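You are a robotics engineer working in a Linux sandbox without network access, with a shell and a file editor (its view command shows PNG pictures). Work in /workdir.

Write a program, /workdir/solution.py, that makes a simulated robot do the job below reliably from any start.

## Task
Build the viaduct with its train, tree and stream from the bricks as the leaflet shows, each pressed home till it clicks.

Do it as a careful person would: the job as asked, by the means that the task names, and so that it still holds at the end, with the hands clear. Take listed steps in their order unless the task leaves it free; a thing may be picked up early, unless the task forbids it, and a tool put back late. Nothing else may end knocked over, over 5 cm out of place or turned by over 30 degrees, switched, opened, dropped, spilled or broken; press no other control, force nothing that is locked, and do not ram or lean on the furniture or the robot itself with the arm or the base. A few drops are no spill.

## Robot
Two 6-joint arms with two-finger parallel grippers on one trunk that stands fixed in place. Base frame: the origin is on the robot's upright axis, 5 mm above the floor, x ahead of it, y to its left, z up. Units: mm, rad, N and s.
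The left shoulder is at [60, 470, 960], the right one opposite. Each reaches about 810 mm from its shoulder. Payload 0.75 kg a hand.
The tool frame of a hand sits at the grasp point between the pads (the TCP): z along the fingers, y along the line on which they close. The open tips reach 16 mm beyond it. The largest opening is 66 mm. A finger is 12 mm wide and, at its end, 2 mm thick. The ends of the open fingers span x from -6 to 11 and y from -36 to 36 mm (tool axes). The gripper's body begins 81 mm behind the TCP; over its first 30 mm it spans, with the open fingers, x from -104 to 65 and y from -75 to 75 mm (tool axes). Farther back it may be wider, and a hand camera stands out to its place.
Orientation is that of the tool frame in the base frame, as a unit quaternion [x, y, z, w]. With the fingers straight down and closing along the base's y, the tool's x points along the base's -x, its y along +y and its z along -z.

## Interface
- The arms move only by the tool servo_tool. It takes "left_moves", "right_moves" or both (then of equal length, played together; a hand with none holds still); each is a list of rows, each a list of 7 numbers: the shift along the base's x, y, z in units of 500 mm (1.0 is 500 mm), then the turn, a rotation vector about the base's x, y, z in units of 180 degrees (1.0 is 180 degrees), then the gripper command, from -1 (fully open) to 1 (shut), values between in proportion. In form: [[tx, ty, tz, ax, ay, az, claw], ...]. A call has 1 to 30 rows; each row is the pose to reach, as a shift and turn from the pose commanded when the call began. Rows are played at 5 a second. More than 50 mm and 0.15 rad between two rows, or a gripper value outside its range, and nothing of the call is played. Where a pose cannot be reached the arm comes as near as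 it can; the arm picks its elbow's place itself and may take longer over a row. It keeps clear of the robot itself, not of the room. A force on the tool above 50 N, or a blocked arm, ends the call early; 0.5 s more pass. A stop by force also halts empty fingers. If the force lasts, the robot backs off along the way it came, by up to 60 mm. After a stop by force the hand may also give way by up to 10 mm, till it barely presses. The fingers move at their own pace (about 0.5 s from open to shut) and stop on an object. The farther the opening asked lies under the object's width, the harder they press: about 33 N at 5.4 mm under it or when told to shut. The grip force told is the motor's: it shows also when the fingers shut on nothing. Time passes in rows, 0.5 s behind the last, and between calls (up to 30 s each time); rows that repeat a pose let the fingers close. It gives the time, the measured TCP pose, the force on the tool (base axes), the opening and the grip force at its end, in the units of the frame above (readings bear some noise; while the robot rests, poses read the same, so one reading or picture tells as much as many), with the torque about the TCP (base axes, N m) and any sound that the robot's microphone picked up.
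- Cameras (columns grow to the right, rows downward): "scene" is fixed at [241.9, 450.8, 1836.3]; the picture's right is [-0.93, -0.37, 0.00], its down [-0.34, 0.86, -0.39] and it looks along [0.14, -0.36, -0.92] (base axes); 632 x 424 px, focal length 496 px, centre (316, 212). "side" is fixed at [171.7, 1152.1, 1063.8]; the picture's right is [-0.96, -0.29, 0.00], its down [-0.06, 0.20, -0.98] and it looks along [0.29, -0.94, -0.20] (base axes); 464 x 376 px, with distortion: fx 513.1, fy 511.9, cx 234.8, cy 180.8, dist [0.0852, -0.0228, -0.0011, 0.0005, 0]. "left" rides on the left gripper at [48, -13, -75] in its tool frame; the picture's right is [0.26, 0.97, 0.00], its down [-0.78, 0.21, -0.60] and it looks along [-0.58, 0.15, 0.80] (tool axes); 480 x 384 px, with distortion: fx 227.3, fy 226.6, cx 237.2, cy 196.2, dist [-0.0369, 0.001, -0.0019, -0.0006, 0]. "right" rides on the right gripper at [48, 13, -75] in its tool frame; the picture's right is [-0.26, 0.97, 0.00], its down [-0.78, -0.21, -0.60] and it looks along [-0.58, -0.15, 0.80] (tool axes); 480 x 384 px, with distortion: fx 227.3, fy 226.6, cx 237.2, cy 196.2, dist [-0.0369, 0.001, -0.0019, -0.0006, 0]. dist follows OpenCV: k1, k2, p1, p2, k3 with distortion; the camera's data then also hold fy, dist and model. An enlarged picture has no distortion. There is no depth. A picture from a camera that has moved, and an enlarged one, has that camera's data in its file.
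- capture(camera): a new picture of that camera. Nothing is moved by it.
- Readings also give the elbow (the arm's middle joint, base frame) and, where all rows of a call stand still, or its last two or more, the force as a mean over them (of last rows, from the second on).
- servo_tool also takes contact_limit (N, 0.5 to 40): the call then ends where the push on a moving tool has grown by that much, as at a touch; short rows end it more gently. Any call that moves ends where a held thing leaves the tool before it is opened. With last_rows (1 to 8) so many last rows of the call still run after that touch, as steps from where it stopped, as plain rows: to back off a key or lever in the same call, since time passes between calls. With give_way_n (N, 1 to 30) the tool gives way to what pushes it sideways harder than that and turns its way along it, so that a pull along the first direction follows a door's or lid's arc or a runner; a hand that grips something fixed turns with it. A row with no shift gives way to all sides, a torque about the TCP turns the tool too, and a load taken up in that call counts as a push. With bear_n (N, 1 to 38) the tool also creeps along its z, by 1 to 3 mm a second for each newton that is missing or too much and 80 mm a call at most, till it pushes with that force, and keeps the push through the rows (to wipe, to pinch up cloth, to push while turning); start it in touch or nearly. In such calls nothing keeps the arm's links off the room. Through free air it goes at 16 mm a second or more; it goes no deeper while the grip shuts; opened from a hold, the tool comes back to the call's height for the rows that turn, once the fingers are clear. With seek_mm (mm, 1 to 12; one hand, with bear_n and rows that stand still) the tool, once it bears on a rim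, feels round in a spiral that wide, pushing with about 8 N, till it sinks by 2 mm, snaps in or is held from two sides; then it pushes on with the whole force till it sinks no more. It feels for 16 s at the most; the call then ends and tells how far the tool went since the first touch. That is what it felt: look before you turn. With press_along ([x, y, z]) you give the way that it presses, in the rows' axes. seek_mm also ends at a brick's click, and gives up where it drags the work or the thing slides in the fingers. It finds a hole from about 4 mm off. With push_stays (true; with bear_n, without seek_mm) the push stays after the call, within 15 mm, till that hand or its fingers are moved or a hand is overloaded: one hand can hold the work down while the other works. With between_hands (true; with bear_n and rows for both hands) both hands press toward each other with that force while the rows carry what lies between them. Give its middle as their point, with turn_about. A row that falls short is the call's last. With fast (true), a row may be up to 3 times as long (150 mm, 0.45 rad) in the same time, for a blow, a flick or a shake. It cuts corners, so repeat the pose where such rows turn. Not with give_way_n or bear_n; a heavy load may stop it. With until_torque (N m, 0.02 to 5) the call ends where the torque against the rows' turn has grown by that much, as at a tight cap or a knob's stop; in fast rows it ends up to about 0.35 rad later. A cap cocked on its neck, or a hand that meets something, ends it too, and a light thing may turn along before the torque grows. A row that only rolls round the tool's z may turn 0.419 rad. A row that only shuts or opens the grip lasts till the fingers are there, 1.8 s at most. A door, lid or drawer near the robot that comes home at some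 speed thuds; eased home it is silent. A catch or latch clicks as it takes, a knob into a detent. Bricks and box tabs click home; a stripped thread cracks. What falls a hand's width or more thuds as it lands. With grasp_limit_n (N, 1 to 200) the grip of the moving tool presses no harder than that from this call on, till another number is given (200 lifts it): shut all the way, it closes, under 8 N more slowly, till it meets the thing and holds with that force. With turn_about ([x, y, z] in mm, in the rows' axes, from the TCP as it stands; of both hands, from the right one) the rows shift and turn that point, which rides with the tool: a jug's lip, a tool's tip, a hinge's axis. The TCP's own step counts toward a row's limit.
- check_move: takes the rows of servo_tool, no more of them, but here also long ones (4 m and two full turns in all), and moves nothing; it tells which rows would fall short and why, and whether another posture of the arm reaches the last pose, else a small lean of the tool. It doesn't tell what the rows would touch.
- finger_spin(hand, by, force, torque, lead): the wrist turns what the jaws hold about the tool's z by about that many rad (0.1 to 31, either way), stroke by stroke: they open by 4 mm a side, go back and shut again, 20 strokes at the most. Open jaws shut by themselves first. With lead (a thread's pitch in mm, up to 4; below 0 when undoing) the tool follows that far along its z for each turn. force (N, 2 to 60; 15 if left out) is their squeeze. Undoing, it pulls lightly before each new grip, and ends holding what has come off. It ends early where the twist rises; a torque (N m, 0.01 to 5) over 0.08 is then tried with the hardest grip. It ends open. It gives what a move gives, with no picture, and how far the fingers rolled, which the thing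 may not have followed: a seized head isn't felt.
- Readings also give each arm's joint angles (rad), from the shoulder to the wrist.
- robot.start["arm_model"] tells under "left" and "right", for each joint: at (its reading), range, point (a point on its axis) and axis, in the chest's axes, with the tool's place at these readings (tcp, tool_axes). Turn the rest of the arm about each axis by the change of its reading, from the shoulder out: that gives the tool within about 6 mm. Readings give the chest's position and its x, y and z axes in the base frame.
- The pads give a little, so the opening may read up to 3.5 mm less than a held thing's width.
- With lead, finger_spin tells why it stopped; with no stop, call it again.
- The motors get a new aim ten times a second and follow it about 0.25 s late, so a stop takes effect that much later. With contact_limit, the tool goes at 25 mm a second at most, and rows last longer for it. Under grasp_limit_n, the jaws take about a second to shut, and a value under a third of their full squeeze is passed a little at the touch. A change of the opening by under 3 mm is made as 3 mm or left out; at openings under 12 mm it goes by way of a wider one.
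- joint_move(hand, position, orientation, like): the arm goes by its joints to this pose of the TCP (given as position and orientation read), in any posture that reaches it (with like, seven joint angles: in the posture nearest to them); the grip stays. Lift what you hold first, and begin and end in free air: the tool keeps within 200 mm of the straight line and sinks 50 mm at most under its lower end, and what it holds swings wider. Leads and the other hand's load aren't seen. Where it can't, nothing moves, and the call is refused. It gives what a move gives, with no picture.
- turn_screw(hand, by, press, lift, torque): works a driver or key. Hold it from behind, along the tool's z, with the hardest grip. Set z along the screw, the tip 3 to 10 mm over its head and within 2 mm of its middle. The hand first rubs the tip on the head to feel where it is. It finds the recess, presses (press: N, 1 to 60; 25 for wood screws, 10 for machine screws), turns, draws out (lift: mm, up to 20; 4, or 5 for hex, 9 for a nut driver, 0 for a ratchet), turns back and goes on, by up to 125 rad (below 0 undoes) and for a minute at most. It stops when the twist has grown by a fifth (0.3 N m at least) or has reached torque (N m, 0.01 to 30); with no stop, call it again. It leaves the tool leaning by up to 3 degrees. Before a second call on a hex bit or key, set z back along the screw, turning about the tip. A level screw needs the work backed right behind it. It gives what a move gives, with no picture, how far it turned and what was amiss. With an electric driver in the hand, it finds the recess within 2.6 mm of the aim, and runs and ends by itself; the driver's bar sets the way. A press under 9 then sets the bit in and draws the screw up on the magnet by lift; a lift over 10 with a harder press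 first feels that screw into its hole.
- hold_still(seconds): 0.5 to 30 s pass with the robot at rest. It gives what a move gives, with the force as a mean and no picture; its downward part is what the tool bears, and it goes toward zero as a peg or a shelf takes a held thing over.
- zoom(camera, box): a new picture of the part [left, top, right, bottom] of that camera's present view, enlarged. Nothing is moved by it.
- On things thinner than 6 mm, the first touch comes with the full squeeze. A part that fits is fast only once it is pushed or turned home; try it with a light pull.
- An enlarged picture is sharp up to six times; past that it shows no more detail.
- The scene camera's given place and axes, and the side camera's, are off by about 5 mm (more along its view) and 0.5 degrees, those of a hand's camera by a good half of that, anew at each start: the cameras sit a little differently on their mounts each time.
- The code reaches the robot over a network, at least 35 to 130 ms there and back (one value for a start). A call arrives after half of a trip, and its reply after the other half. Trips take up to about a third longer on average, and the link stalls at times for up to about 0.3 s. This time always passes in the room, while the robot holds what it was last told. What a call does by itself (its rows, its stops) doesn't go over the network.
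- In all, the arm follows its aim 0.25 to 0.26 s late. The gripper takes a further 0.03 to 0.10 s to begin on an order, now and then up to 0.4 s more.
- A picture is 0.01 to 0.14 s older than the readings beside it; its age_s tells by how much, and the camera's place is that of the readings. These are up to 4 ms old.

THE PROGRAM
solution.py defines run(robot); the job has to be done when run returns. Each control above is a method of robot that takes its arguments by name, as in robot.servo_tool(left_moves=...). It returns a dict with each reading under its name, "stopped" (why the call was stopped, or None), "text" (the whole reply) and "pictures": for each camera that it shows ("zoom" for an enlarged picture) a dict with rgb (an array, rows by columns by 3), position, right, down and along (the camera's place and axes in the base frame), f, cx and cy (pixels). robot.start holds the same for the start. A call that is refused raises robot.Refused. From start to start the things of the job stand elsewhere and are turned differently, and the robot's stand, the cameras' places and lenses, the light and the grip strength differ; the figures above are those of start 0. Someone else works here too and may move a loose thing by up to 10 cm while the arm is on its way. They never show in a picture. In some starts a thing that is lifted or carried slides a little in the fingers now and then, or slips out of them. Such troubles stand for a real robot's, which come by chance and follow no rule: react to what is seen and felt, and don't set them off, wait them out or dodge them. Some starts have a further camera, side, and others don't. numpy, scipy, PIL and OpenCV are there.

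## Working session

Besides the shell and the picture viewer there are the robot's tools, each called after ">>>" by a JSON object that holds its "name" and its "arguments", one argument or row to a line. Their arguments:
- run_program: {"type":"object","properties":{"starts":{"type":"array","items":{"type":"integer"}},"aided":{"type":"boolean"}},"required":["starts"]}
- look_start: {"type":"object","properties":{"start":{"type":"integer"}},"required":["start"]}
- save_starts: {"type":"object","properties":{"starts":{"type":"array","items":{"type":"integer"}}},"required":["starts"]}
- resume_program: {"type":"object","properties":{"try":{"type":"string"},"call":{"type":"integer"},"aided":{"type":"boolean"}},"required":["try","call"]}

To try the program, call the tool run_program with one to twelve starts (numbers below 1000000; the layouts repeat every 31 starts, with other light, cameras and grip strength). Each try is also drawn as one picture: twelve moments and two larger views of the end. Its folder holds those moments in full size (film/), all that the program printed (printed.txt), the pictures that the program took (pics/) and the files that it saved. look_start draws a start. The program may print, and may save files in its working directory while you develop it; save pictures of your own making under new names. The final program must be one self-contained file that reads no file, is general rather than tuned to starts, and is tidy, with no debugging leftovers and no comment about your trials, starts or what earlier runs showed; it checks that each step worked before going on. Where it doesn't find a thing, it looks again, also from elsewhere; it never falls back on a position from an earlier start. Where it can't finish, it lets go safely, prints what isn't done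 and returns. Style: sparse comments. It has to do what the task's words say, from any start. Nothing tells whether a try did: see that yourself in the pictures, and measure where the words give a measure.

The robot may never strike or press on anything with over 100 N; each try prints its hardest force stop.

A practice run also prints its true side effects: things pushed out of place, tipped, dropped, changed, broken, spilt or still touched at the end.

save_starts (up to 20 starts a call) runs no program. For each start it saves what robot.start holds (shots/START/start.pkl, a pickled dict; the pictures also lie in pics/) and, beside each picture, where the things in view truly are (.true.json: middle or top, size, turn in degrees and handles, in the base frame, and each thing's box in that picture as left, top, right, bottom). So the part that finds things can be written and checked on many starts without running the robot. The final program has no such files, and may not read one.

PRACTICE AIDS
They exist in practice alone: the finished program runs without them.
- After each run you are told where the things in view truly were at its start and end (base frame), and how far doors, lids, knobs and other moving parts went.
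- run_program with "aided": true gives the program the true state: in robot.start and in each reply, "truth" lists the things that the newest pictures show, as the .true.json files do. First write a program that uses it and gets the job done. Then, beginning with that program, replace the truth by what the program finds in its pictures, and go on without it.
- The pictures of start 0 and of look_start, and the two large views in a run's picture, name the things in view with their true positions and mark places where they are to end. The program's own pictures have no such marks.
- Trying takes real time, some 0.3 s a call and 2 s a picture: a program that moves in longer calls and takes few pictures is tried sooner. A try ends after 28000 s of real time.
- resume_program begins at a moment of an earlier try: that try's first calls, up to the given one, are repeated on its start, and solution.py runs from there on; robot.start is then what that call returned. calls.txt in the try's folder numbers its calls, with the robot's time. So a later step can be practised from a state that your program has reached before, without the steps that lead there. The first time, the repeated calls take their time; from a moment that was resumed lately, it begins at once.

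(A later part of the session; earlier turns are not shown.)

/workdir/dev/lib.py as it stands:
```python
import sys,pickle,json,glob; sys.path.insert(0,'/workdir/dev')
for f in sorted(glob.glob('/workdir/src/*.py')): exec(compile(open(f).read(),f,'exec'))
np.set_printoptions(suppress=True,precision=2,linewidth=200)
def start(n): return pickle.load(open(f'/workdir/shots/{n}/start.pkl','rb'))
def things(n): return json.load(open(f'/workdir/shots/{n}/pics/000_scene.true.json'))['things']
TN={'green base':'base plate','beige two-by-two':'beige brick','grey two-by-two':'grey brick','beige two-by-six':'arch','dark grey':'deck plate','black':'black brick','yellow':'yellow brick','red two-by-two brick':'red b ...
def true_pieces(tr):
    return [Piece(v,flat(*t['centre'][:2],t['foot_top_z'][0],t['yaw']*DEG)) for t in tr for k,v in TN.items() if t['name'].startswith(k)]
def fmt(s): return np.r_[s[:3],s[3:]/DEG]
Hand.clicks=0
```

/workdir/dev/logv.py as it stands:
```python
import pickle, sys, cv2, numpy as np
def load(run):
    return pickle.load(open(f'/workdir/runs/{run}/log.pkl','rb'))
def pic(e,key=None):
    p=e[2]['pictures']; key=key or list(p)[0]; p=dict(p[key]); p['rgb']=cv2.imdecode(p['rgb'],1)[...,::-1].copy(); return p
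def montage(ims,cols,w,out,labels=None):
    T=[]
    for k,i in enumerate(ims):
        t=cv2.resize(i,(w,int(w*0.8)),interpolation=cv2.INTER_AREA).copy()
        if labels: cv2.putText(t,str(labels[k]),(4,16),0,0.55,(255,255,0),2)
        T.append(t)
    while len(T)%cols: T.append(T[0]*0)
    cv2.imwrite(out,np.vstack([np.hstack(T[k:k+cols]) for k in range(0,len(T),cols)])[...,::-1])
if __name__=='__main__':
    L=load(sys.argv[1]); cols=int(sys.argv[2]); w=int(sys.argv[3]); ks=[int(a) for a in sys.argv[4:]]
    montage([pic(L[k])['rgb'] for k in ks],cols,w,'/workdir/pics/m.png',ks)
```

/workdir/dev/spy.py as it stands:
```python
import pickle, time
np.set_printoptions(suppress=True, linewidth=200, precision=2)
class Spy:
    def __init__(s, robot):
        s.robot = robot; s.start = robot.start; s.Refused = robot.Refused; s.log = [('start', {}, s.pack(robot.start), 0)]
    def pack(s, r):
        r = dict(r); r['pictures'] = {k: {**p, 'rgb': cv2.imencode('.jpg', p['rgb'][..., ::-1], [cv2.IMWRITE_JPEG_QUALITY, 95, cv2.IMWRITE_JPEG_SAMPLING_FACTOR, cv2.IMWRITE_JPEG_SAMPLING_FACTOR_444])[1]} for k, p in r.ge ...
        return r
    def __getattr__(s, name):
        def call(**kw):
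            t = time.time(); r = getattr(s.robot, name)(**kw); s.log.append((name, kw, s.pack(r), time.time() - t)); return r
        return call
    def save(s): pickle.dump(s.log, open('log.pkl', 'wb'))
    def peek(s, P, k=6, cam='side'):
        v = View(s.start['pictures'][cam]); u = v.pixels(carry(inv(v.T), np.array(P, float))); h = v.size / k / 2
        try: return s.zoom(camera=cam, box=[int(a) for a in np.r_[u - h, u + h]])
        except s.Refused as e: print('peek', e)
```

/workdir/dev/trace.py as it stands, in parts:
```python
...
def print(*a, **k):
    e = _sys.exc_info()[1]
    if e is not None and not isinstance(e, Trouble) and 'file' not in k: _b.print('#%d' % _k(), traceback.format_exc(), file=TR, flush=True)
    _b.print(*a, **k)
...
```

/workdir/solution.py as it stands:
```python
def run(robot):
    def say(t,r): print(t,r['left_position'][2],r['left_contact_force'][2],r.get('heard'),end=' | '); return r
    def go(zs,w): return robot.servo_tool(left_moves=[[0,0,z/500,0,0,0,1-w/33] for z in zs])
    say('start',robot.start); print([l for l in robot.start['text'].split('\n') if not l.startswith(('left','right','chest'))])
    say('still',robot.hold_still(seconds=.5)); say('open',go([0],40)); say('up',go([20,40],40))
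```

```bash
cd /workdir && cat mk.sh && ls dev runs | head -150
```

```text
#!/bin/bash
# mk.sh [RUN CALL] : dev build (trace.txt, log.pkl, ck.pkl), optionally resuming; EXTRA=file appends dev code
cd /workdir; cat src/*.py dev/spy.py dev/trace.py > solution.py
if [ -n "$1" ]; then echo "RESUME=('$1',$2)"; else echo "RESUME=None"; fi >> solution.py
[ -n "$EXTRA" ] && cat $EXTRA >> solution.py
python3 -m py_compile solution.py && echo built
dev:
calls.py
crops.py
e3.py
e3lib.py
e4.py
e5.py
e6.py
e7.py
e8.py
e9.py
ends.py
explib.py
fall_lib.py
kin0.py
last.py
lib.py
logv.py
mk_hold.py
mk_id.py
mk_id2.py
mock.py
pat.py
pv.py
replay.py
spy.py
st.py
sub.py
sv.py
t_app.py
t_blob.py
t_cal.py
t_fall.py
t_fall0.py
t_fall1.py
t_fall2.py
t_fing.py
t_fing2.py
t_gone.py
t_hold.py
t_id.py
t_id3.py
t_lat.py
t_leaf.py
t_leap.py
t_mat.py
t_mod.py
t_next.py
t_off.py
t_peck.py
t_plan.py
t_rel.py
t_rings.py
t_search.py
t_seat.py
t_slide.py
t_slope.py
t_slope2.py
t_survey.py
t_sv.py
t_white.py
tops.py
tops2.py
tr.py
trace.py
truth.py
v_id.py
vis0.py
x_drop.py
x_limit.py
x_patch.py
x_pop.py
x_slip.py

runs:
003_start3
004_start3
005_start0
005_start1
005_start2
005_start3
006_start3
007_start3
008_start3
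009_start3
010_start3
011_start3
012_start3
013_start13
013_start15
013_start26
013_start9
014_start0
014_start3
015_start0
015_start3
016_start0
017_start0
017_start3
018_start3
018_start4
019_start4
020_start32
020_start33
020_start43
020_start48
020_start57
020_start61
021_start33
021_start48
021_start57
021_start61
022_start69
022_start70
022_start72
022_start75
022_start77
022_start79
022_start82
022_start86
023_start67
023_start68
023_start73
023_start76
023_start78
023_start80
023_start81
023_start83
023_start84
023_start85
023_start87
023_start89
024_start68
024_start70
024_start76
024_start77
024_start81
024_start84
025_start72
025_start76
025_start78
025_start84
026_start90
026_start91
026_start92
026_start93
026_start94
026_start95
027_start100
027_start101
```

```bash
cd /workdir && cat dev/t_rel.py && cat dev/calls.py && cat dev/sub.py && cat dev/tr.py
```

```text
# readings round the release of the blue plate
exec(open('/workdir/dev/lib.py').read()); from replay import *; import re
for run in sys.argv[1:]:
    run=run.split('/')[-1]; L=load(run); T=open(f'/workdir/runs/{run}/trace.txt').read()
    m=list(re.finditer(r'#(\d+) lift (\w+):place blue.*lean (-?\d+)',T))
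    if not m: continue
    k0,side,lean=int(m[-1][1]),m[-1][2],m[-1][3]; ask=lambda e:(1-e[1][side+'_moves'][-1][6])*33
    ks=[k for k in range(k0,len(L)) if L[k][0]=='servo_tool' and side+'_moves' in L[k][1]]
    i=next((i for i,k in enumerate(ks) if 30<ask(L[k])<39),None)
    if i is None: continue
    off=[l for l in T.split('\n') if ' off ' in l and int(l.split()[0][1:])<ks[i]][-1]; v=re.findall(r'-?\d+\.\d*',off)
    R=[L[k][2] for k in ks[i-1:i+4]]; z0=R[1][side+'_position'][2]
    print(run[-3:],'ln%3s h%5s hold%5s ask %.1f'%(lean,v[2],v[8],ask(L[ks[i]])),' '.join('|%5.1f w%.1f f%4.1f'%(r[side+'_position'][2]-z0,r[side+'_gripper_width'],r[side+'_finger_force']) for r in R[:4]))
import sys; sys.path.insert(0,'/workdir/dev')
from logv import *
L=load(sys.argv[1]); K0=int(sys.argv[4]) if len(sys.argv)>4 else 0
for k in range(int(sys.argv[2]),int(sys.argv[3])+1):
    e=L[k-K0]; r=e[2]
    if e[0]=='servo_tool':
        s='left' if 'left_moves' in e[1] else 'right'
        print(k,s,len(e[1][s+'_moves']),r[s+'_position'],'F',r[s+'_contact_force'],'w',r[s+'_gripper_width'],r[s+'_finger_force'],r.get('heard') or '',(r['stopped'] or '')[:60],'%.1fs'%e[3])
def sub(f,a,b,n=1):
    f='/workdir/'+f; s=open(f).read(); assert a in s,(f,a); open(f,'w').write(s.replace(a,b,n))
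def between(f,a,b,new):
    f='/workdir/'+f; s=open(f).read(); i=s.index(a); j=s.index(b,i+1) if b else len(s); open(f,'w').write(s[:i]+new+s[j:])
# compact digest of a run's trace; uneventful moves are shown as peck counts only (-a: all)
import sys,re
ALL='-a' in sys.argv
for run in [a for a in sys.argv[1:] if a!='-a']:
    lines=['']; n=0
    def flush():
        global n
        if n: lines[-1]+=' o%d'%n; n=0
    for l in open(f'/workdir/runs/{run}/trace.txt'):
        w=l.split()
        if not l.startswith('#'):
            if w and not l.startswith(' ') and 'Error' in l: flush(); lines[-1]+=' '+l.rstrip()[:150]
            continue
        if w[1]=='off': n+=1; continue
        if w[1] in('reach','fingers','Traceback'): continue
        if w[1]=='sight':
            v=[float(a) for a in re.findall(r'-?\d+\.\d*',l)]
            if max(map(abs,v))>6: flush(); lines[-1]+=' S(%s)'%' '.join('%.0f'%a for a in v)
            continue
        flush()
        if w[1]=='==': lines.append(w[0])
        elif w[1] in('lift','drag'): lines[-1]+=' %s %s %s c%s ln%s'%('lift' if w[1]=='lift' else w[2].split(':')[1],w[2][0],' '.join(w[3:w.index('cost')]).replace(' brick',''),w[w.index('cost')+1],w[w.index('lean')+1])
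        elif w[1]=='press': lines[-1]+=' P'+w[2][:2]
        elif w[1]=='gap': lines[-1]+=' g'+w[2]
        elif w[1]=='!': lines[-1]+=' !'+' '.join(a for a in w[2:] if a!='None')[:100]
        elif w[1]=='survey': lines[-1]+=' survey %s/%s'%(w[2],w[4])
        elif w[1]=='TROUBLE': lines[-1]+=' '+w[0]+' T:'+' '.join(w[2:])[:50]
        else: lines[-1]+=' '+' '.join(w[1:])[:70]
    flush(); out='--- '+run; last=None
    for l in lines:
        m=re.fullmatch(r'#\d+ lift \w [a-z ]+ c\S+ ln\S+( o(\d+)( P\d+ o\d)?( g\S+)? !click P\d+ g\S+)?( END.*)?',l); key=re.sub(r'#\d+','',l)
        if m and not ALL and int(m[2] or 0)<20: out+=' '+(m[2] or 'R')+('p' if m[3] else '')+('f' if m[4] else '')+(m[5] or '')
        elif key==last: out+=' "'
        else: out+='\n'+l+' |'
        last=key
    print(out)
```

```bash
cd /workdir && cat dev/trace.py | head -90; cat dev/x_pop.py; for r in $(ls runs | grep -E '^(022|023|024|027|030|033)_'); do python3 dev/tr.py $r -a | grep -E 'pop' | sed "s/^/$r /" | cut -c1-260; done
```

```text
# ---- dev tracing
import traceback
from copy import deepcopy
_run = run
CK, PK, B, _VIEWS = [], {}, [], {}
def fmt(s): return np.r_[s[:3], s[3:] / DEG]
def _k(): return len(SPY.log) - 1 + K0
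def _say(*a): print('#%d' % _k(), *a, file=TR, flush=True)
def _wrap(cls, name, after=None, before=None):
    f = getattr(cls, name)
    def g(self, *a, **k):
        if before: before(self, *a, **k)
        r = f(self, *a, **k)
        if after: after(r, self, *a, **k)
        return r
    setattr(cls, name, g)
def _plain(o, memo):
    if id(o) in memo: return memo[id(o)]
    if isinstance(o, (Builder, Hand, Arm, Site, Piece)):
        d = memo[id(o)] = {'__c': type(o).__name__}
        d.update({k: _plain(v, memo) for k, v in o.__dict__.items() if k not in ('robot', 'kind')}); return d
    if isinstance(o, list): return [_plain(v, memo) for v in o]
    if isinstance(o, View): return _VIEWS.setdefault(id(o), {'__c': 'View', 'K': o.K, 'clear': o.clear, 'size': o.size, 'T': o.T})
    return deepcopy(o)
def _rich(o, memo, robot):
    if id(o) in memo: return memo[id(o)]
    if isinstance(o, dict) and '__c' in o:
        c = globals()[o['__c']]; x = memo[id(o)] = c.__new__(c)
        x.__dict__.update({k: _rich(v, memo, robot) for k, v in o.items() if k != '__c'})
        if issubclass(c, Piece): x.kind = KINDS[x.name]; x.__dict__.setdefault('lost', False); x.colour = Piece(x.name, None).colour
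        if c is Site: x.__dict__.setdefault('remembered', [])
        if c is Builder and 'confirmed' in o: x.just_surveyed, x.survey_due, x.uncalibrated = x.confirmed, False, []
        if c is Site and 'ground' in o: x.mat_colour = x.ground[0]
        if c is Site and x.spots.shape[1] == 2: x.spots = np.c_[x.spots, np.full(len(x.spots), x.table)]
        if c in (Builder, Hand): x.robot = robot
        return x
    if isinstance(o, list): return [_rich(v, memo, robot) for v in o]
    return deepcopy(o)
def _ck(b, *a):
    B[:] = [b]; CK.append((_k(), _plain(b, {}))); _say('==', b.site.to_do[0][:2], 't=%.0f real=%.0f' % (max(h.reply['time_s'] for h in b.hands), time.time() - T0))
def _mv(kind):
    return lambda b, m, *a: m and _say(kind, m.hand.side + ':' + m.purpose, m.piece.name, 'cost %.1f' % m.cost, m.piece.T[:2, 3].round(), round(yaw_of(m.piece.T) / DEG), 'lean %.0f' % (np.arcsin(-m.grasp[2, 0]) / DEG), '->', None if m.end is None else m.end[:3, 3].round())
def _trace():
    global sight, search_piece, locate_fingers
    _wrap(Builder, 'bring', before=_ck)
    _wrap(Builder, 'lift', before=_mv('lift')); _wrap(Builder, 'drag', before=_mv('drag'))
    _wrap(Builder, 'offset', lambda r, b, h, s, **k: _say('  off', fmt(untwist(r)), 'hold', h.hold[:3, 3].round(1), 'sh %.2f' % LAST[0], 'base', b.site.base.T[:2, 3].round(1), 'F', h.force[2]))
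    _wrap(Builder, 'seating', lambda r, b, h, p, **k: _say('  gap %.1f/%.1f sh %.2f' % (*misses(r[0], b.site.joints(p))[1::-1], LAST[0])))
    _wrap(Site, 'take_back', lambda *a: _say('TAKEBACK'))
    _wrap(Hand, 'picture', before=lambda h, box: B and PK.update({_k() + 1: _plain(B[0], {})}))
    _wrap(Site, 'survey', before=lambda *a: B and PK.update({_k() + 1: _plain(B[0], {})}))
    _wrap(Hand, 'press', lambda r, h, f, *a, **k: _say('  press', f, h.clicks))
    _wrap(Hand, 'reach', lambda r, h, T, *a: _say('  reach', (h.tip() - T)[:3, 3].round(1)))
    _wrap(Hand, 'read', lambda r, h, rep: (rep.get('heard') or rep.get('stopped')) and _say('  !', rep.get('heard'), rep.get('stopped')))
    _wrap(Site, 'survey', lambda r, s, *a: _say('survey', len(s.loose), 'of', len(s.to_do), 'table %.1f' % s.table, s.base.T[:2, 3].round()))
    _wrap(Site, 'find_upright', lambda r, s, *a: s.missing() and _say('-' + ','.join(n[:5] for n in s.missing())))
    _wrap(Site, 'find_fallen', lambda r, s, *a: [_say('fallen', p.name[:5], p.T[:2, 3].round(), p.inner[2, :3].round(1) + 0) for p in s.fallen()[-1:]])
    s0, f0, l0 = sight, search_piece, locate_fingers
    def sight(hand, view, body, *a, **k):
        T, t = body[0].T, hand.tip(); r = s0(hand, view, body, *a, **k); d = fmt(untwist(inv(T) @ body[0].T)); e = (hand.tip() - t)[:3, 3]
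        if len(body[0].studs) < 50 or norm(e) > 1.5: _say('  sight', body[0].name, d[[0, 1, 5]].round(1), 'hand', e.round(1))
        return r
    def search_piece(*a, **k):
        r = f0(*a, **k); LAST[0] = r[1]; return r
    def locate_fingers(*a):
        r = l0(*a); _say('fingers', r[:3, 3].round(1)); return r
    def init(s, *a): Exception.__init__(s, *a); _say('TROUBLE', *a)
    Trouble.__init__ = init
LAST = [0]
import sys as _sys, builtins as _b
def print(*a, **k):
    e = _sys.exc_info()[1]
    if e is not None and not isinstance(e, Trouble) and 'file' not in k: _b.print('#%d' % _k(), traceback.format_exc(), file=TR, flush=True)
    _b.print(*a, **k)
def run(robot):
    global SPY, K0, TR, T0
    SPY = Spy(robot); TR = open('trace.txt', 'w'); T0 = time.time(); K0 = RESUME[1] if RESUME else 0; _trace()
    try:
        if RESUME:
            b = _rich([s for k, s in pickle.load(open('/workdir/runs/%s/ck.pkl' % RESUME[0], 'rb')) if k == K0][-1], {}, SPY)
            try: b.build()
            except Trouble as e: print('Not finished', e)
            b.clear_hands()
        else: _run(SPY)
    except Exception: _say(traceback.format_exc()); print('EXC', traceback.format_exc()[-200:])
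    finally: _say('END real=%.0f' % (time.time() - T0)); SPY.save(); pickle.dump(CK, open('ck.pkl', 'wb')); pickle.dump((K0, PK), open('pk.pkl', 'wb'))
_bd=Builder.build
def _b(b):
    b.hands[0].clicks=len(b.site.model)-2; b.hands[1].clicks=0; _bd(b); _say('unclicked',b.unclicked())
Builder.build=_b
022_start72 #465 lift l red c0.5 ln-0 o4 !click P18 !pop g-0.1/0.2 !click P18 g-0.2/0.3 |
022_start86 #477 lift l brown round c3.9 ln20 o9 !click P18 !pop g0.7/0.4 !click P18 g0.4/0.3 |
023_start78 #176 lift l arch c3.7 ln20 o6 !click P18 !pop g0.9/0.4 !click P18 g0.3/0.3 |
023_start80 #347 lift l red slope c3.1 ln-0 o4 !click P18 !pop g-1.1/0.3 !click P18 g-1.2/0.4 |
023_start81 #261 lift l arch c5.6 ln-22 o7 P18 o1 g1.8/1.0 !pop P18 g1.8/1.3 P24 g2.1/1.5 P24 g3.1/2.1 P30 g2.5/1.6 P30 g3.0/2.0 TAKEBACK |
023_start81 #361 lift l arch c3.1 ln-12 o2 !pop o1 #373 T:something is in the way !click, pop !click survey 12/13 |
023_start83 #53 lift l beige c3.9 ln-22 o7 !click P18 !pop g1.2/0.3 !click P18 g1.0/0.3 |
023_start85 #177 lift r grey c3.7 ln20 o13 !click P18 !pop g-0.1/0.1 !click P18 g-0.1/0.2 |
023_start87 #524 lift l brown round c3.4 ln20 o8 !click, pop P18 o1 g0.2/0.2 !click P18 g-0.1/0.3 |
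024_start76 #239 lift l grey c4.8 ln-22 o10 !click P18 !pop g0.4/0.2 !click P18 g0.2/0.2 |
024_start77 #175 lift l grey c0.9 ln-0 o4 !click P18 !pop g0.8/0.3 !click P18 g0.6/0.4 |
024_start81 #380 lift l red slope c5.0 ln-12 o7 !click P18 !pop g0.8/1.2 !click P18 g1.3/0.6 |
027_start101 #110 lift r grey c3.3 ln-12 o5 !click P18 !pop g0.9/0.3 !click P18 g0.9/0.4 |
027_start103 #128 lift l grey c1.2 ln10 o4 !click, pop, click P18 !pop, click g0.9/0.3 |
027_start104 #465 lift l lime round c4.8 ln10 o6 !click P18 !pop g0.5/0.2 !click P18 g0.3/0.3 END real=1165 |
030_start118 #145 lift l beige c1.1 ln-0 o9 !click, pop P18 o1 g1.6/0.6 !click P18 g1.0/0.5 |
030_start118 #180 lift l grey c0.5 ln-0 o4 !click P18 !pop g0.9/0.4 !click P18 g0.7/0.4 |
030_start118 #204 lift l grey c0.5 ln-0 o10 !click P18 !pop g1.1/0.5 !click P18 g0.8/0.5 |
030_start118 #587 lift l lime round c2.3 ln-12 o4 !click P18 !pop g0.6/0.5 !click P18 g0.0/0.4 END real=1316 |
030_start119 #75 lift l beige c1.7 ln-12 o12 !click, pop P18 o1 g0.7/0.0 !click P18 g0.6/0.2 |
030_start120 #140 lift r grey c3.9 ln-22 o7 !click P18 !pop g1.1/0.3 !click P18 g1.2/0.4 |
030_start120 #400 drag l blue plate c3.8 ln20 !pop, click !pop |
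030_start122 #341 lift r red c4.5 ln20 o6 !click P18 !pop g-0.4/0.7 !click P18 g-0.4/0.7 |
030_start123 #506 lift l white plate c0.8 ln-0 o4 !click P18 !pop g1.5/0.6 !click P18 g1.2/0.6 |
030_start126 #177 lift l grey c3.3 ln20 o10 !click, pop P18 o1 g0.1/0.3 !click P18 g0.2/0.4 |
033_start135 #336 lift l yellow c0.6 ln-0 o6 !click P22 !pop, click g0.1/0.1 |
033_start135 #534 lift l brown round c3.3 ln20 o4 !click P18 !pop g0.2/0.0 !click P18 g-0.0/0.0 |
033_start139 #163 lift r grey c7.2 ln-0 !pop |
033_start143 #79 lift r beige c2.7 ln-12 o5 !click P18 !pop g0.5/0.0 !click P18 g0.3/0.0 |
033_start144 #56 lift r beige c5.3 ln-22 o7 !click, pop P18 o1 g0.7/0.0 !click P18 g0.4/0.0 |
033_start145 #366 lift r red c6.9 ln28 o7 !click P18 !pop g0.2/0.1 !click P18 g0.1/0.1 |
```

```bash
cd /workdir && for r in $(ls runs | grep -E '^(027|030|033)_'); do python3 dev/tr.py $r -a; done > /tmp/all.txt; python3 - <<'E'
import re,collections
C=collections.Counter()
for l in open('/tmp/all.txt'):
    if 'click' not in l and ' g' not in l: continue
    s=l[l.rindex(' ln'):] if ' ln' in l else l
    s=re.sub(r' ln\S+','',s); s=re.sub(r' S\([^)]*\)','',s); s=re.sub(r'o\d+','o',s); s=re.sub(r'g-?\d\S*','g',s); s=re.sub(r'P\d+','P',s); s=re.sub(r' END.*| \|','',s).strip()
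    C[s]+=1
for k,v in C.most_common(): print(v,k[:150])
E
```

```text
456 o !click P g
138 o P o g !click P g
29 o g !click P g
26 
11 o !click P !pop g !click P g
7 o P o g P g !click P g
6 o P o !click P g
6 o P o P o g !click P g
4 o g P g !click P g
4 o P o g TAKEBACK
4 o !click, pop P o g !click P g
3 o P o P o g P g P g !click P g
2 o P o g P g P g !click P g
2 o P o P o !click P g
2 o g P g P g !click P g
1 o P o P o P o P o P o g !click P g
1 o !click, pop, click P !pop, click g
1 #158 #161 T:no studs where the grey brick should be survey 14/14
1 #569 T:the fingers did not get hold of it -red s fallen red s [319. 335.] [0. 1. 0.] survey 5/5
1 #597 T:the fingers did not get hold of it -red s fallen red s [320. 341.] [0. 1. 0.] survey 5/5
1 #625 T:the fingers did not get hold of it -red s fallen red s [321. 347.] [0. 1. 0.] survey 5/5
1 #653 T:the fingers did not get hold of it -red s fallen red s [ 262. -127.] [1. 0. 0.] survey 5/5
1 #682 T:the fingers did not get hold of it -red s fallen red s [ 261. -129.] [1. 0. 0.] survey 5/5
1 #711 T:the fingers did not get hold of it RuntimeError: too many troubles
1 o P o P o P o g !click P g
1 !pop, click !pop
1 #165 #167 T:no studs where the grey brick should be survey 15/15
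1 o !click P !pop, click g
1 o P o #392 T:the base plate is not where it was g P g P g !click P g
1 o P o g !click P g P g P g P g P g
1 !pop
1 o !click P g P !click P
1 o P o P o P o P o P o P o P o P o g P g P g !click P g
1 o P o P o g P g P g P g !click P g
1 !thud stopped in row 13 (left hand): the held thing left the tool; the commanded pose is now the meas #318 T:stopped in row 13 (left hand): the held t
```

```bash
cd /workdir && cat runs/*/trace.txt | grep -E '^#[0-9]+ +! ' | sed -E 's/^#[0-9]+ +! //; s/stopped.*/stopped/' | sort | uniq -c | sort -rn | head -30; ls runs | tail -8; cat runs/036*/printed.txt | head -40; sed -n 205,255p runs/034_start154/calls.txt | cut -c1-150
```

```text
   1718 click None
     48 pop None
     18 None stopped
     16 click, pop None
     11 thud None
      4 pop, click None
      3 thud, thud, thud None
      3 thud, thud None
      2 pop stopped
      2 click, click None
      1 thud stopped
      1 pop, pop, pop, pop, pop, pop, click, pop, thud, thud None
      1 pop, click, pop stopped
      1 pop, click, pop None
      1 pop, click stopped
      1 click, thud, thud, thud stopped
      1 click, pop, pop stopped
      1 click, pop, click None
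      1 click stopped
034_start153
034_start154
034_start155
034_start156
034_start157
034_start158
035_start149
036_start154
start 815.2 -5.2 pop | ['time_s: 261.7', 'heard: pop']
still 815.3 -4.3 None | open 815.1 -2.3 None | up 853.1 -3.3 None | 205 252.5 s servo_tool
206 254.9 s servo_tool
207 254.9 s zoom
208 256.4 s servo_tool
209 256.5 s zoom
210 258.1 s servo_tool
211 258.2 s zoom
212 259.8 s servo_tool
213 259.9 s zoom
214 261.7 s servo_tool
215 261.7 s zoom
216 262.8 s servo_tool
217 263.9 s servo_tool
218 264.0 s zoom
219 265.2 s servo_tool
220 266.4 s servo_tool
221 268.2 s servo_tool
222 269.3 s servo_tool
223 270.3 s servo_tool
224 270.3 s zoom
225 271.6 s servo_tool
226 272.8 s servo_tool
227 274.6 s servo_tool
228 275.7 s servo_tool
229 276.7 s servo_tool
230 276.7 s zoom
231 278.2 s servo_tool
232 279.4 s servo_tool
233 281.2 s servo_tool
234 282.4 s servo_tool
235 283.4 s servo_tool
236 283.4 s zoom
237 284.9 s servo_tool
238 286.0 s servo_tool
239 287.8 s servo_tool
240 288.9 s servo_tool
241 289.9 s servo_tool
242 289.9 s zoom
243 291.4 s servo_tool
244 292.6 s servo_tool
245 294.6 s servo_tool
246 295.7 s servo_tool
247 296.7 s servo_tool
248 296.7 s zoom
249 298.2 s servo_tool
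250 298.3 s zoom
251 299.6 s servo_tool
252 300.7 s servo_tool
253 302.5 s servo_tool
254 303.6 s servo_tool
255 304.6 s servo_tool
```

```bash
cd /workdir && cat solution.py; sed -n 305,350p runs/034_start152/calls.txt | cut -c1-120
```

```text
def run(robot):
    def say(t,r): print(t,r['left_position'][2],r['left_contact_force'][2],r.get('heard'),end=' | '); return r
    def go(zs,w): return robot.servo_tool(left_moves=[[0,0,z/500,0,0,0,1-w/33] for z in zs])
    say('start',robot.start); print([l for l in robot.start['text'].split('\n') if not l.startswith(('left','right','chest'))])
    say('still',robot.hold_still(seconds=.5)); say('open',go([0],40)); say('up',go([20,40],40))
305 406.8 s zoom
306 408.1 s servo_tool
307 408.2 s zoom
308 409.9 s servo_tool
309 410.0 s zoom
310 411.7 s servo_tool
311 411.8 s zoom
312 413.4 s servo_tool
313 413.5 s zoom
314 415.1 s servo_tool
315 415.2 s zoom
316 417.1 s servo_tool
317 417.1 s zoom
318 418.5 s servo_tool
319 419.7 s servo_tool
320 419.8 s zoom
321 421.1 s servo_tool
322 422.2 s servo_tool
323 424.0 s servo_tool
324 425.2 s servo_tool
325 426.2 s servo_tool
326 426.2 s zoom
327 427.5 s servo_tool
328 428.8 s servo_tool
329 430.6 s servo_tool
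330 431.9 s servo_tool
331 432.9 s servo_tool
332 432.9 s zoom
333 434.2 s servo_tool
334 435.4 s servo_tool
335 437.1 s servo_tool
336 438.3 s servo_tool
337 439.4 s servo_tool
338 439.4 s zoom
339 440.9 s servo_tool
340 442.1 s servo_tool
341 443.9 s servo_tool
342 445.1 s servo_tool
343 446.3 s servo_tool
344 446.4 s zoom
345 447.7 s servo_tool
346 448.9 s servo_tool
347 450.6 s servo_tool
348 451.8 s servo_tool
349 452.8 s servo_tool
350 452.9 s zoom
```

```bash
cd /workdir && cat > solution.py <<'E'
def run(robot):
    print('HEARD', robot.start.get('heard'), robot.start['left_contact_force'], robot.start['right_contact_force'], robot.start['left_position'], robot.start['right_position'])
E
cat dev/pv.py; python3 dev/pv.py 1500 034_start154 211 213 215 218 224 248
```

```text
# pv.py width RUN k.. [RUN k..] : montage of a run's own pictures -> pics/m.png
import sys,glob,cv2,numpy as np
w=int(sys.argv[1]); ims=[]
for a in sys.argv[2:]:
    if 'start' in a: fs={int(f.split('/')[-1].split('_')[0]):f for f in glob.glob(f'/workdir/runs/{a}/pics/*.png')}; fs=dict(zip([int(l.split()[0]) for l in open(f'/workdir/runs/{a}/calls.txt') if l.split()[-1] in('zoom','capture')],[fs[k] for k in sorted(fs) if k])); continue
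    k=min(k for k in fs if k>=int(a)); im=cv2.resize(cv2.imread(fs[k]),(w,w*4//5),interpolation=cv2.INTER_AREA); cv2.putText(im,str(k),(4,20),0,.7,(0,255,255),2); ims.append(im)
n=min(len(ims),1500//w); ims+=[ims[0]*0]*(-len(ims)%n)
cv2.imwrite('/workdir/pics/m.png',np.vstack([np.hstack(ims[k:k+n]) for k in range(0,len(ims),n)]))
```

>>> {"name": "resume_program", "arguments": {
  "try": "034_start154",
  "call": 221
}}

```text
start 154: the program ran to its end; ended at 268 s after 0 calls; force stops 0; side effects: viaduct is still touched; picture: runs/037_start154/film.png
truly, at the start (base frame, mm): green base plate middle [365.0, 285.0, 745.0], turned 106.0 degrees; beige two-by-two brick middle [388.0, 502.0, 752.0], turned 107.0 degrees; beige two-by-two brick middle [603.0, 212.0, 752.0], turned 114.0 degrees; beige two-by-two brick middle [471.0, 36.0, 752.0], turned -101.0 degrees; grey two-by-two brick middle [518.0, 315.0, 752.0], turned -93.0 degrees; grey two-by-two brick middle [292.0, 231.0, 752.0], turned -164.0 degrees; grey two-by-two brick middle [587.0, 328.0, 752.0], turned 159.0 degrees; beige two-by-six arch brick middle [622.0, 105.0, 752.0], turned 94.0 degrees; beige two-by-six arch brick middle [391.0, -22.0, 752.0], turned 24.0 degrees; dark grey two-by-four building plate middle [308.0, 552.0, 745.0], turned 129.0 degrees; dark grey two-by-four building plate middle [272.0, 453.0, 745.0], turned -58.0 degrees; dark grey two-by-four building plate middle [478.0, 534.0, 745.0], turned -48.0 degrees; black two-by-four brick middle [532.0, 78.0, 752.0], turned -83.0 degrees; yellow two-by-three brick middle [249.0, 553.0, 752.0], turned -72.0 degrees; red two-by-two brick middle [538.0, -4.0, 752.0], turned -109.0 degrees; red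 two-by-two sloped brick middle [391.0, 616.0, 752.0], turned -25.0 degrees
truly, at the end (base frame, mm): green base plate middle [357.0, 291.0, 745.0], turned 106.0 degrees; beige two-by-two brick middle [368.0, 194.0, 758.0], turned 106.0 degrees; beige two-by-two brick middle [315.0, 379.0, 758.0], turned -74.0 degrees; beige two-by-two brick middle [341.0, 286.0, 758.0], turned 16.0 degrees; grey two-by-two brick middle [341.0, 286.0, 777.0], turned 106.0 degrees; grey two-by-two brick middle [368.0, 194.0, 777.0], turned 106.0 degrees; grey two-by-two brick middle [315.0, 379.0, 777.0], turned 16.0 degrees; beige two-by-six arch brick middle [622.0, 105.0, 752.0], turned 94.0 degrees; beige two-by-six arch brick middle [355.0, 240.0, 797.0], turned -74.0 degrees; dark grey two-by-four building plate middle [308.0, 552.0, 745.0], turned 129.0 degrees; dark grey two-by-four building plate middle [272.0, 453.0, 745.0], turned -58.0 degrees; dark grey two-by-four building plate middle [478.0, 534.0, 745.0], turned -48.0 degrees; black two-by-four brick middle [532.0, 78.0, 752.0], turned -83.0 degrees; yellow two-by-three brick middle [249.0, 553.0, 752.0], turned -72.0 degrees; red two-by-two brick middle [539.0, -4.0, 752.0], turned -109.0 degrees; red two-by-two sloped brick middle [391.0, 616.0, 752.0], turned -25.0 degrees
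HEARD click [-0.5, 0.1, -0.8] [0.1, 3.4, 0.1] [352.8, 247.4, 819.8] [46.1, -215.5, 1065.4]
```

View /workdir/pics/m.png

```text
read_image /workdir/pics/m.png failed: ret.returncode=1, ret.stderr=b'convert: the picture is 1500x7200 pixels; each side may be at most 4096\n'
```

>>> {"name": "resume_program", "arguments": {
  "try": "034_start152",
  "call": 316
}}

```text
start 152: the program ran to its end; ended at 417 s after 0 calls; force stops 0; side effects: viaduct is still touched; picture: runs/038_start152/film.png
truly, at the start (base frame, mm): green base plate middle [360.0, 62.0, 739.0], turned 86.0 degrees; beige two-by-two brick middle [578.0, 336.0, 746.0], turned 144.0 degrees; beige two-by-two brick middle [562.0, -81.0, 746.0], turned 76.0 degrees; beige two-by-two brick middle [433.0, -250.0, 746.0], turned -168.0 degrees; grey two-by-two brick middle [456.0, 71.0, 746.0], turned 171.0 degrees; grey two-by-two brick middle [473.0, -68.0, 746.0], turned 158.0 degrees; grey two-by-two brick middle [592.0, 137.0, 746.0], turned -3.0 degrees; beige two-by-six arch brick middle [351.0, -193.0, 746.0], turned -94.0 degrees; beige two-by-six arch brick middle [266.0, -176.0, 746.0], turned 72.0 degrees; dark grey two-by-four building plate middle [581.0, 210.0, 739.0], turned 34.0 degrees; dark grey two-by-four building plate middle [378.0, 343.0, 739.0], turned 53.0 degrees; dark grey two-by-four building plate middle [478.0, 214.0, 739.0], turned -60.0 degrees; black two-by-four brick middle [512.0, -234.0, 746.0], turned -59.0 degrees; yellow two-by-three brick middle [303.0, 345.0, 746.0], turned -100.0 degrees; red two-by-two brick middle [534.0, -161.0, 746.0], turned -159.0 degrees; red two-by-two sloped brick middle [461.0, 313.0, 746.0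], turned -146.0 degrees
truly, at the end (base frame, mm): green base plate middle [361.0, 70.0, 739.0], turned 86.0 degrees; beige two-by-two brick middle [384.0, 165.0, 752.0], turned 176.0 degrees; beige two-by-two brick middle [370.0, -27.0, 752.0], turned 86.0 degrees; beige two-by-two brick middle [377.0, 69.0, 752.0], turned 176.0 degrees; grey two-by-two brick middle [384.0, 165.0, 771.0], turned 176.0 degrees; grey two-by-two brick middle [370.0, -27.0, 771.0], turned 176.0 degrees; grey two-by-two brick middle [377.0, 69.0, 771.0], turned -94.0 degrees; beige two-by-six arch brick middle [380.0, 117.0, 791.0], turned 86.0 degrees; beige two-by-six arch brick middle [374.0, 21.0, 791.0], turned -94.0 degrees; dark grey two-by-four building plate middle [581.0, 210.0, 739.0], turned 34.0 degrees; dark grey two-by-four building plate middle [377.0, 69.0, 804.0], turned -94.0 degrees; dark grey two-by-four building plate middle [382.0, 133.0, 803.0], turned 86.0 degrees; black two-by-four brick middle [512.0, -233.0, 746.0], turned -59.0 degrees; yellow two-by-three brick middle [419.0, 277.0, 746.0], turned -150.0 degrees; red two-by-two brick middle [535.0, -160.0, 746.0], turned -159.0 degrees; red two-by-two sloped brick middle [462.0, 313.0, 746.0], turned -146.0 degrees
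HEARD pop [-0.1, -0.5, -1.0] [-0.3, 3.8, 0.8] [376.8, 70.5, 813.7] [62.6, -250.0, 1030.0]
```

```bash
cd /workdir; grep -B12 -A12 'click, click' runs/*/trace.txt | cut -c1-150 | grep -E '==|!|lift|press|gap|drag' | head -40; python3 dev/tr.py 033_start139 -a | sed -n 5,12p; python3 - <<'E'
import sys,glob,pickle,collections
sys.path.insert(0,'/workdir/dev')
from logv import *
C=collections.Counter()
for r in sorted(glob.glob('/workdir/runs/03[03]_*')):
    L=load(r.split('/')[-1])
    for e in L:
        if len(e)>2 and isinstance(e[2],dict): C[(e[0],'heard' in e[2],bool(e[2].get('heard')))]+=1
print(C)
E
```

```text
runs/032_start111/trace.txt-#332   ! click None
runs/032_start111/trace.txt-#332   press 24 6
runs/032_start111/trace.txt-#335   gap 1.4/0.1 sh 0.96
runs/032_start111/trace.txt-#335 == ('yellow brick', 3.5) t=466 real=863
runs/032_start111/trace.txt-#337 lift left:place yellow brick cost 0.6 [332. 316.] 176 lean -0 -> [332. 109. 830.]
runs/032_start111/trace.txt:#349   ! click, click None
runs/032_start111/trace.txt-#351   ! pop None
runs/032_start111/trace.txt-#353   ! click None
runs/032_start111/trace.txt-#355   ! click, pop None
runs/032_start111/trace.txt-#357   ! click, pop None
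runs/032_start111/trace.txt-#359   ! click None
runs/032_start111/trace.txt-#361   ! pop, click None
runs/032_start134/trace.txt-#353   press 24 8
runs/032_start134/trace.txt-#355   ! pop None
runs/032_start134/trace.txt-#357   gap 1.1/0.1 sh 0.95
runs/032_start134/trace.txt:#360   ! click, click None
runs/032_start134/trace.txt-#360   press 18 9
runs/032_start134/trace.txt-#363   gap 0.1/0.1 sh 0.95
runs/032_start134/trace.txt-#363 == ('deck plate', 7) t=465 real=812
runs/032_start134/trace.txt-#366 lift left:place deck plate cost 1.5 [536. 398.] 2 lean -0 -> [302. 180. 810.]
runs/032_start134/trace.txt-#377   gap 3.8/7.5 sh 0.72
runs/032_start134/trace.txt-#377 == ('deck plate', 7) t=487 real=839
#45 lift l beige c1.5 ln-0 o7 !click P18 g0.6/0.0 |
#70 lift l beige c3.8 ln20 o4 !click P18 g0.5/0.0 |
#88 lift r beige c7.2 ln-0 |
#99 lift l beige c1.0 ln-0 o5 !click P18 g0.8/0.0 |
#119 lift l grey c0.7 ln-0 o4 !click P18 g0.4/0.0 |
#137 lift l grey c0.8 ln-0 o4 P18 o4 !click P18 g0.6/0.0 |
#163 lift r grey c7.2 ln-0 !pop |
#174 lift l grey c0.8 ln-0 o4 !click P18 g0.3/0.0 P24 !click P24 |
Counter({('servo_tool', False, False): 8194, ('zoom', False, False): 4854, ('servo_tool', True, True): 484, ('joint_move', False, False): 88, ('capture', False, False): 40, ('start', False, False): 24})
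```

```bash
cd /workdir && sed -n 255,290p runs/034_start154/calls.txt | awk '{printf "%s:%s ", $1, substr($4,1,1)}'; echo; python3 dev/pv.py 370 034_start154 211 213 215 218 224 230 248 250 257 264 271 278; grep -n "def press" -A22 src/f_plan.py
```

```text
255:s 256:s 257:z 258:s 259:s 260:s 261:s 262:s 263:s 264:z 265:s 266:s 267:s 268:s 269:s 270:s 271:z 272:s 273:s 274:s 275:s 276:s 277:z 278:s 279:z 280:s 281:z 282:s 283:z 284:s 285:z 286:s 287:s 288:s 289:z 290:s 
103:    def press(self):
104-        """The best way to set the shut fingertips on a piece of the model."""
105-        piece, options, shut = self.piece, grasps(self.piece, range(-30, 31, 10)), hand_points(0, lowest=9)
106-        options[:, :3, 3] = piece.flat_top(self.site.joints(piece)[:, 0].mean())
107-        return cheapest(Move(cost, "press", hand, piece, grasp, None) for hand in self.hands
108-                        for cost, grasp in zip(self.relief.strain(hand, piece.T @ options, shut), options))
109-
110-    def free_spots(self, piece):
111-        turns = np.array([flat(0, 0, 0, yaw * DEG) for yaw in range(0, 360, 30)])
112-        spots = (np.array([shift(*spot) for spot in self.site.spots])[:, None] @ turns).reshape(-1, 4, 4)
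113-        corners = piece_points(piece) @ spots[:, :2, :3].transpose(0, 2, 1) + spots[:, None, :2, 3]
114-        spots = spots[self.site.margin(corners).min(1) > 0]
115-        return spots[self.relief.gap(spots, piece_points(piece), True) > -1]
116-
117-    def to_free_spot(self, onward):
118-        return self.to_spot(self.free_spots(self.piece), list(self.ways_to_lift(self.piece.T)), onward)
119-
120-    def to_spot(self, spots, lifts, onward):
121-        """The best move to one of the spots, given the cost of going on from there."""
122-        if not (len(spots) and lifts):
123-            return None
124-        costs = self.costs_at(spots, lifts) / 2 + onward(spots) + norm((spots - self.piece.T)[:, :3, 3]) / 1000
125-        lift, spot = np.unravel_index(costs.argmin(), costs.shape)
```

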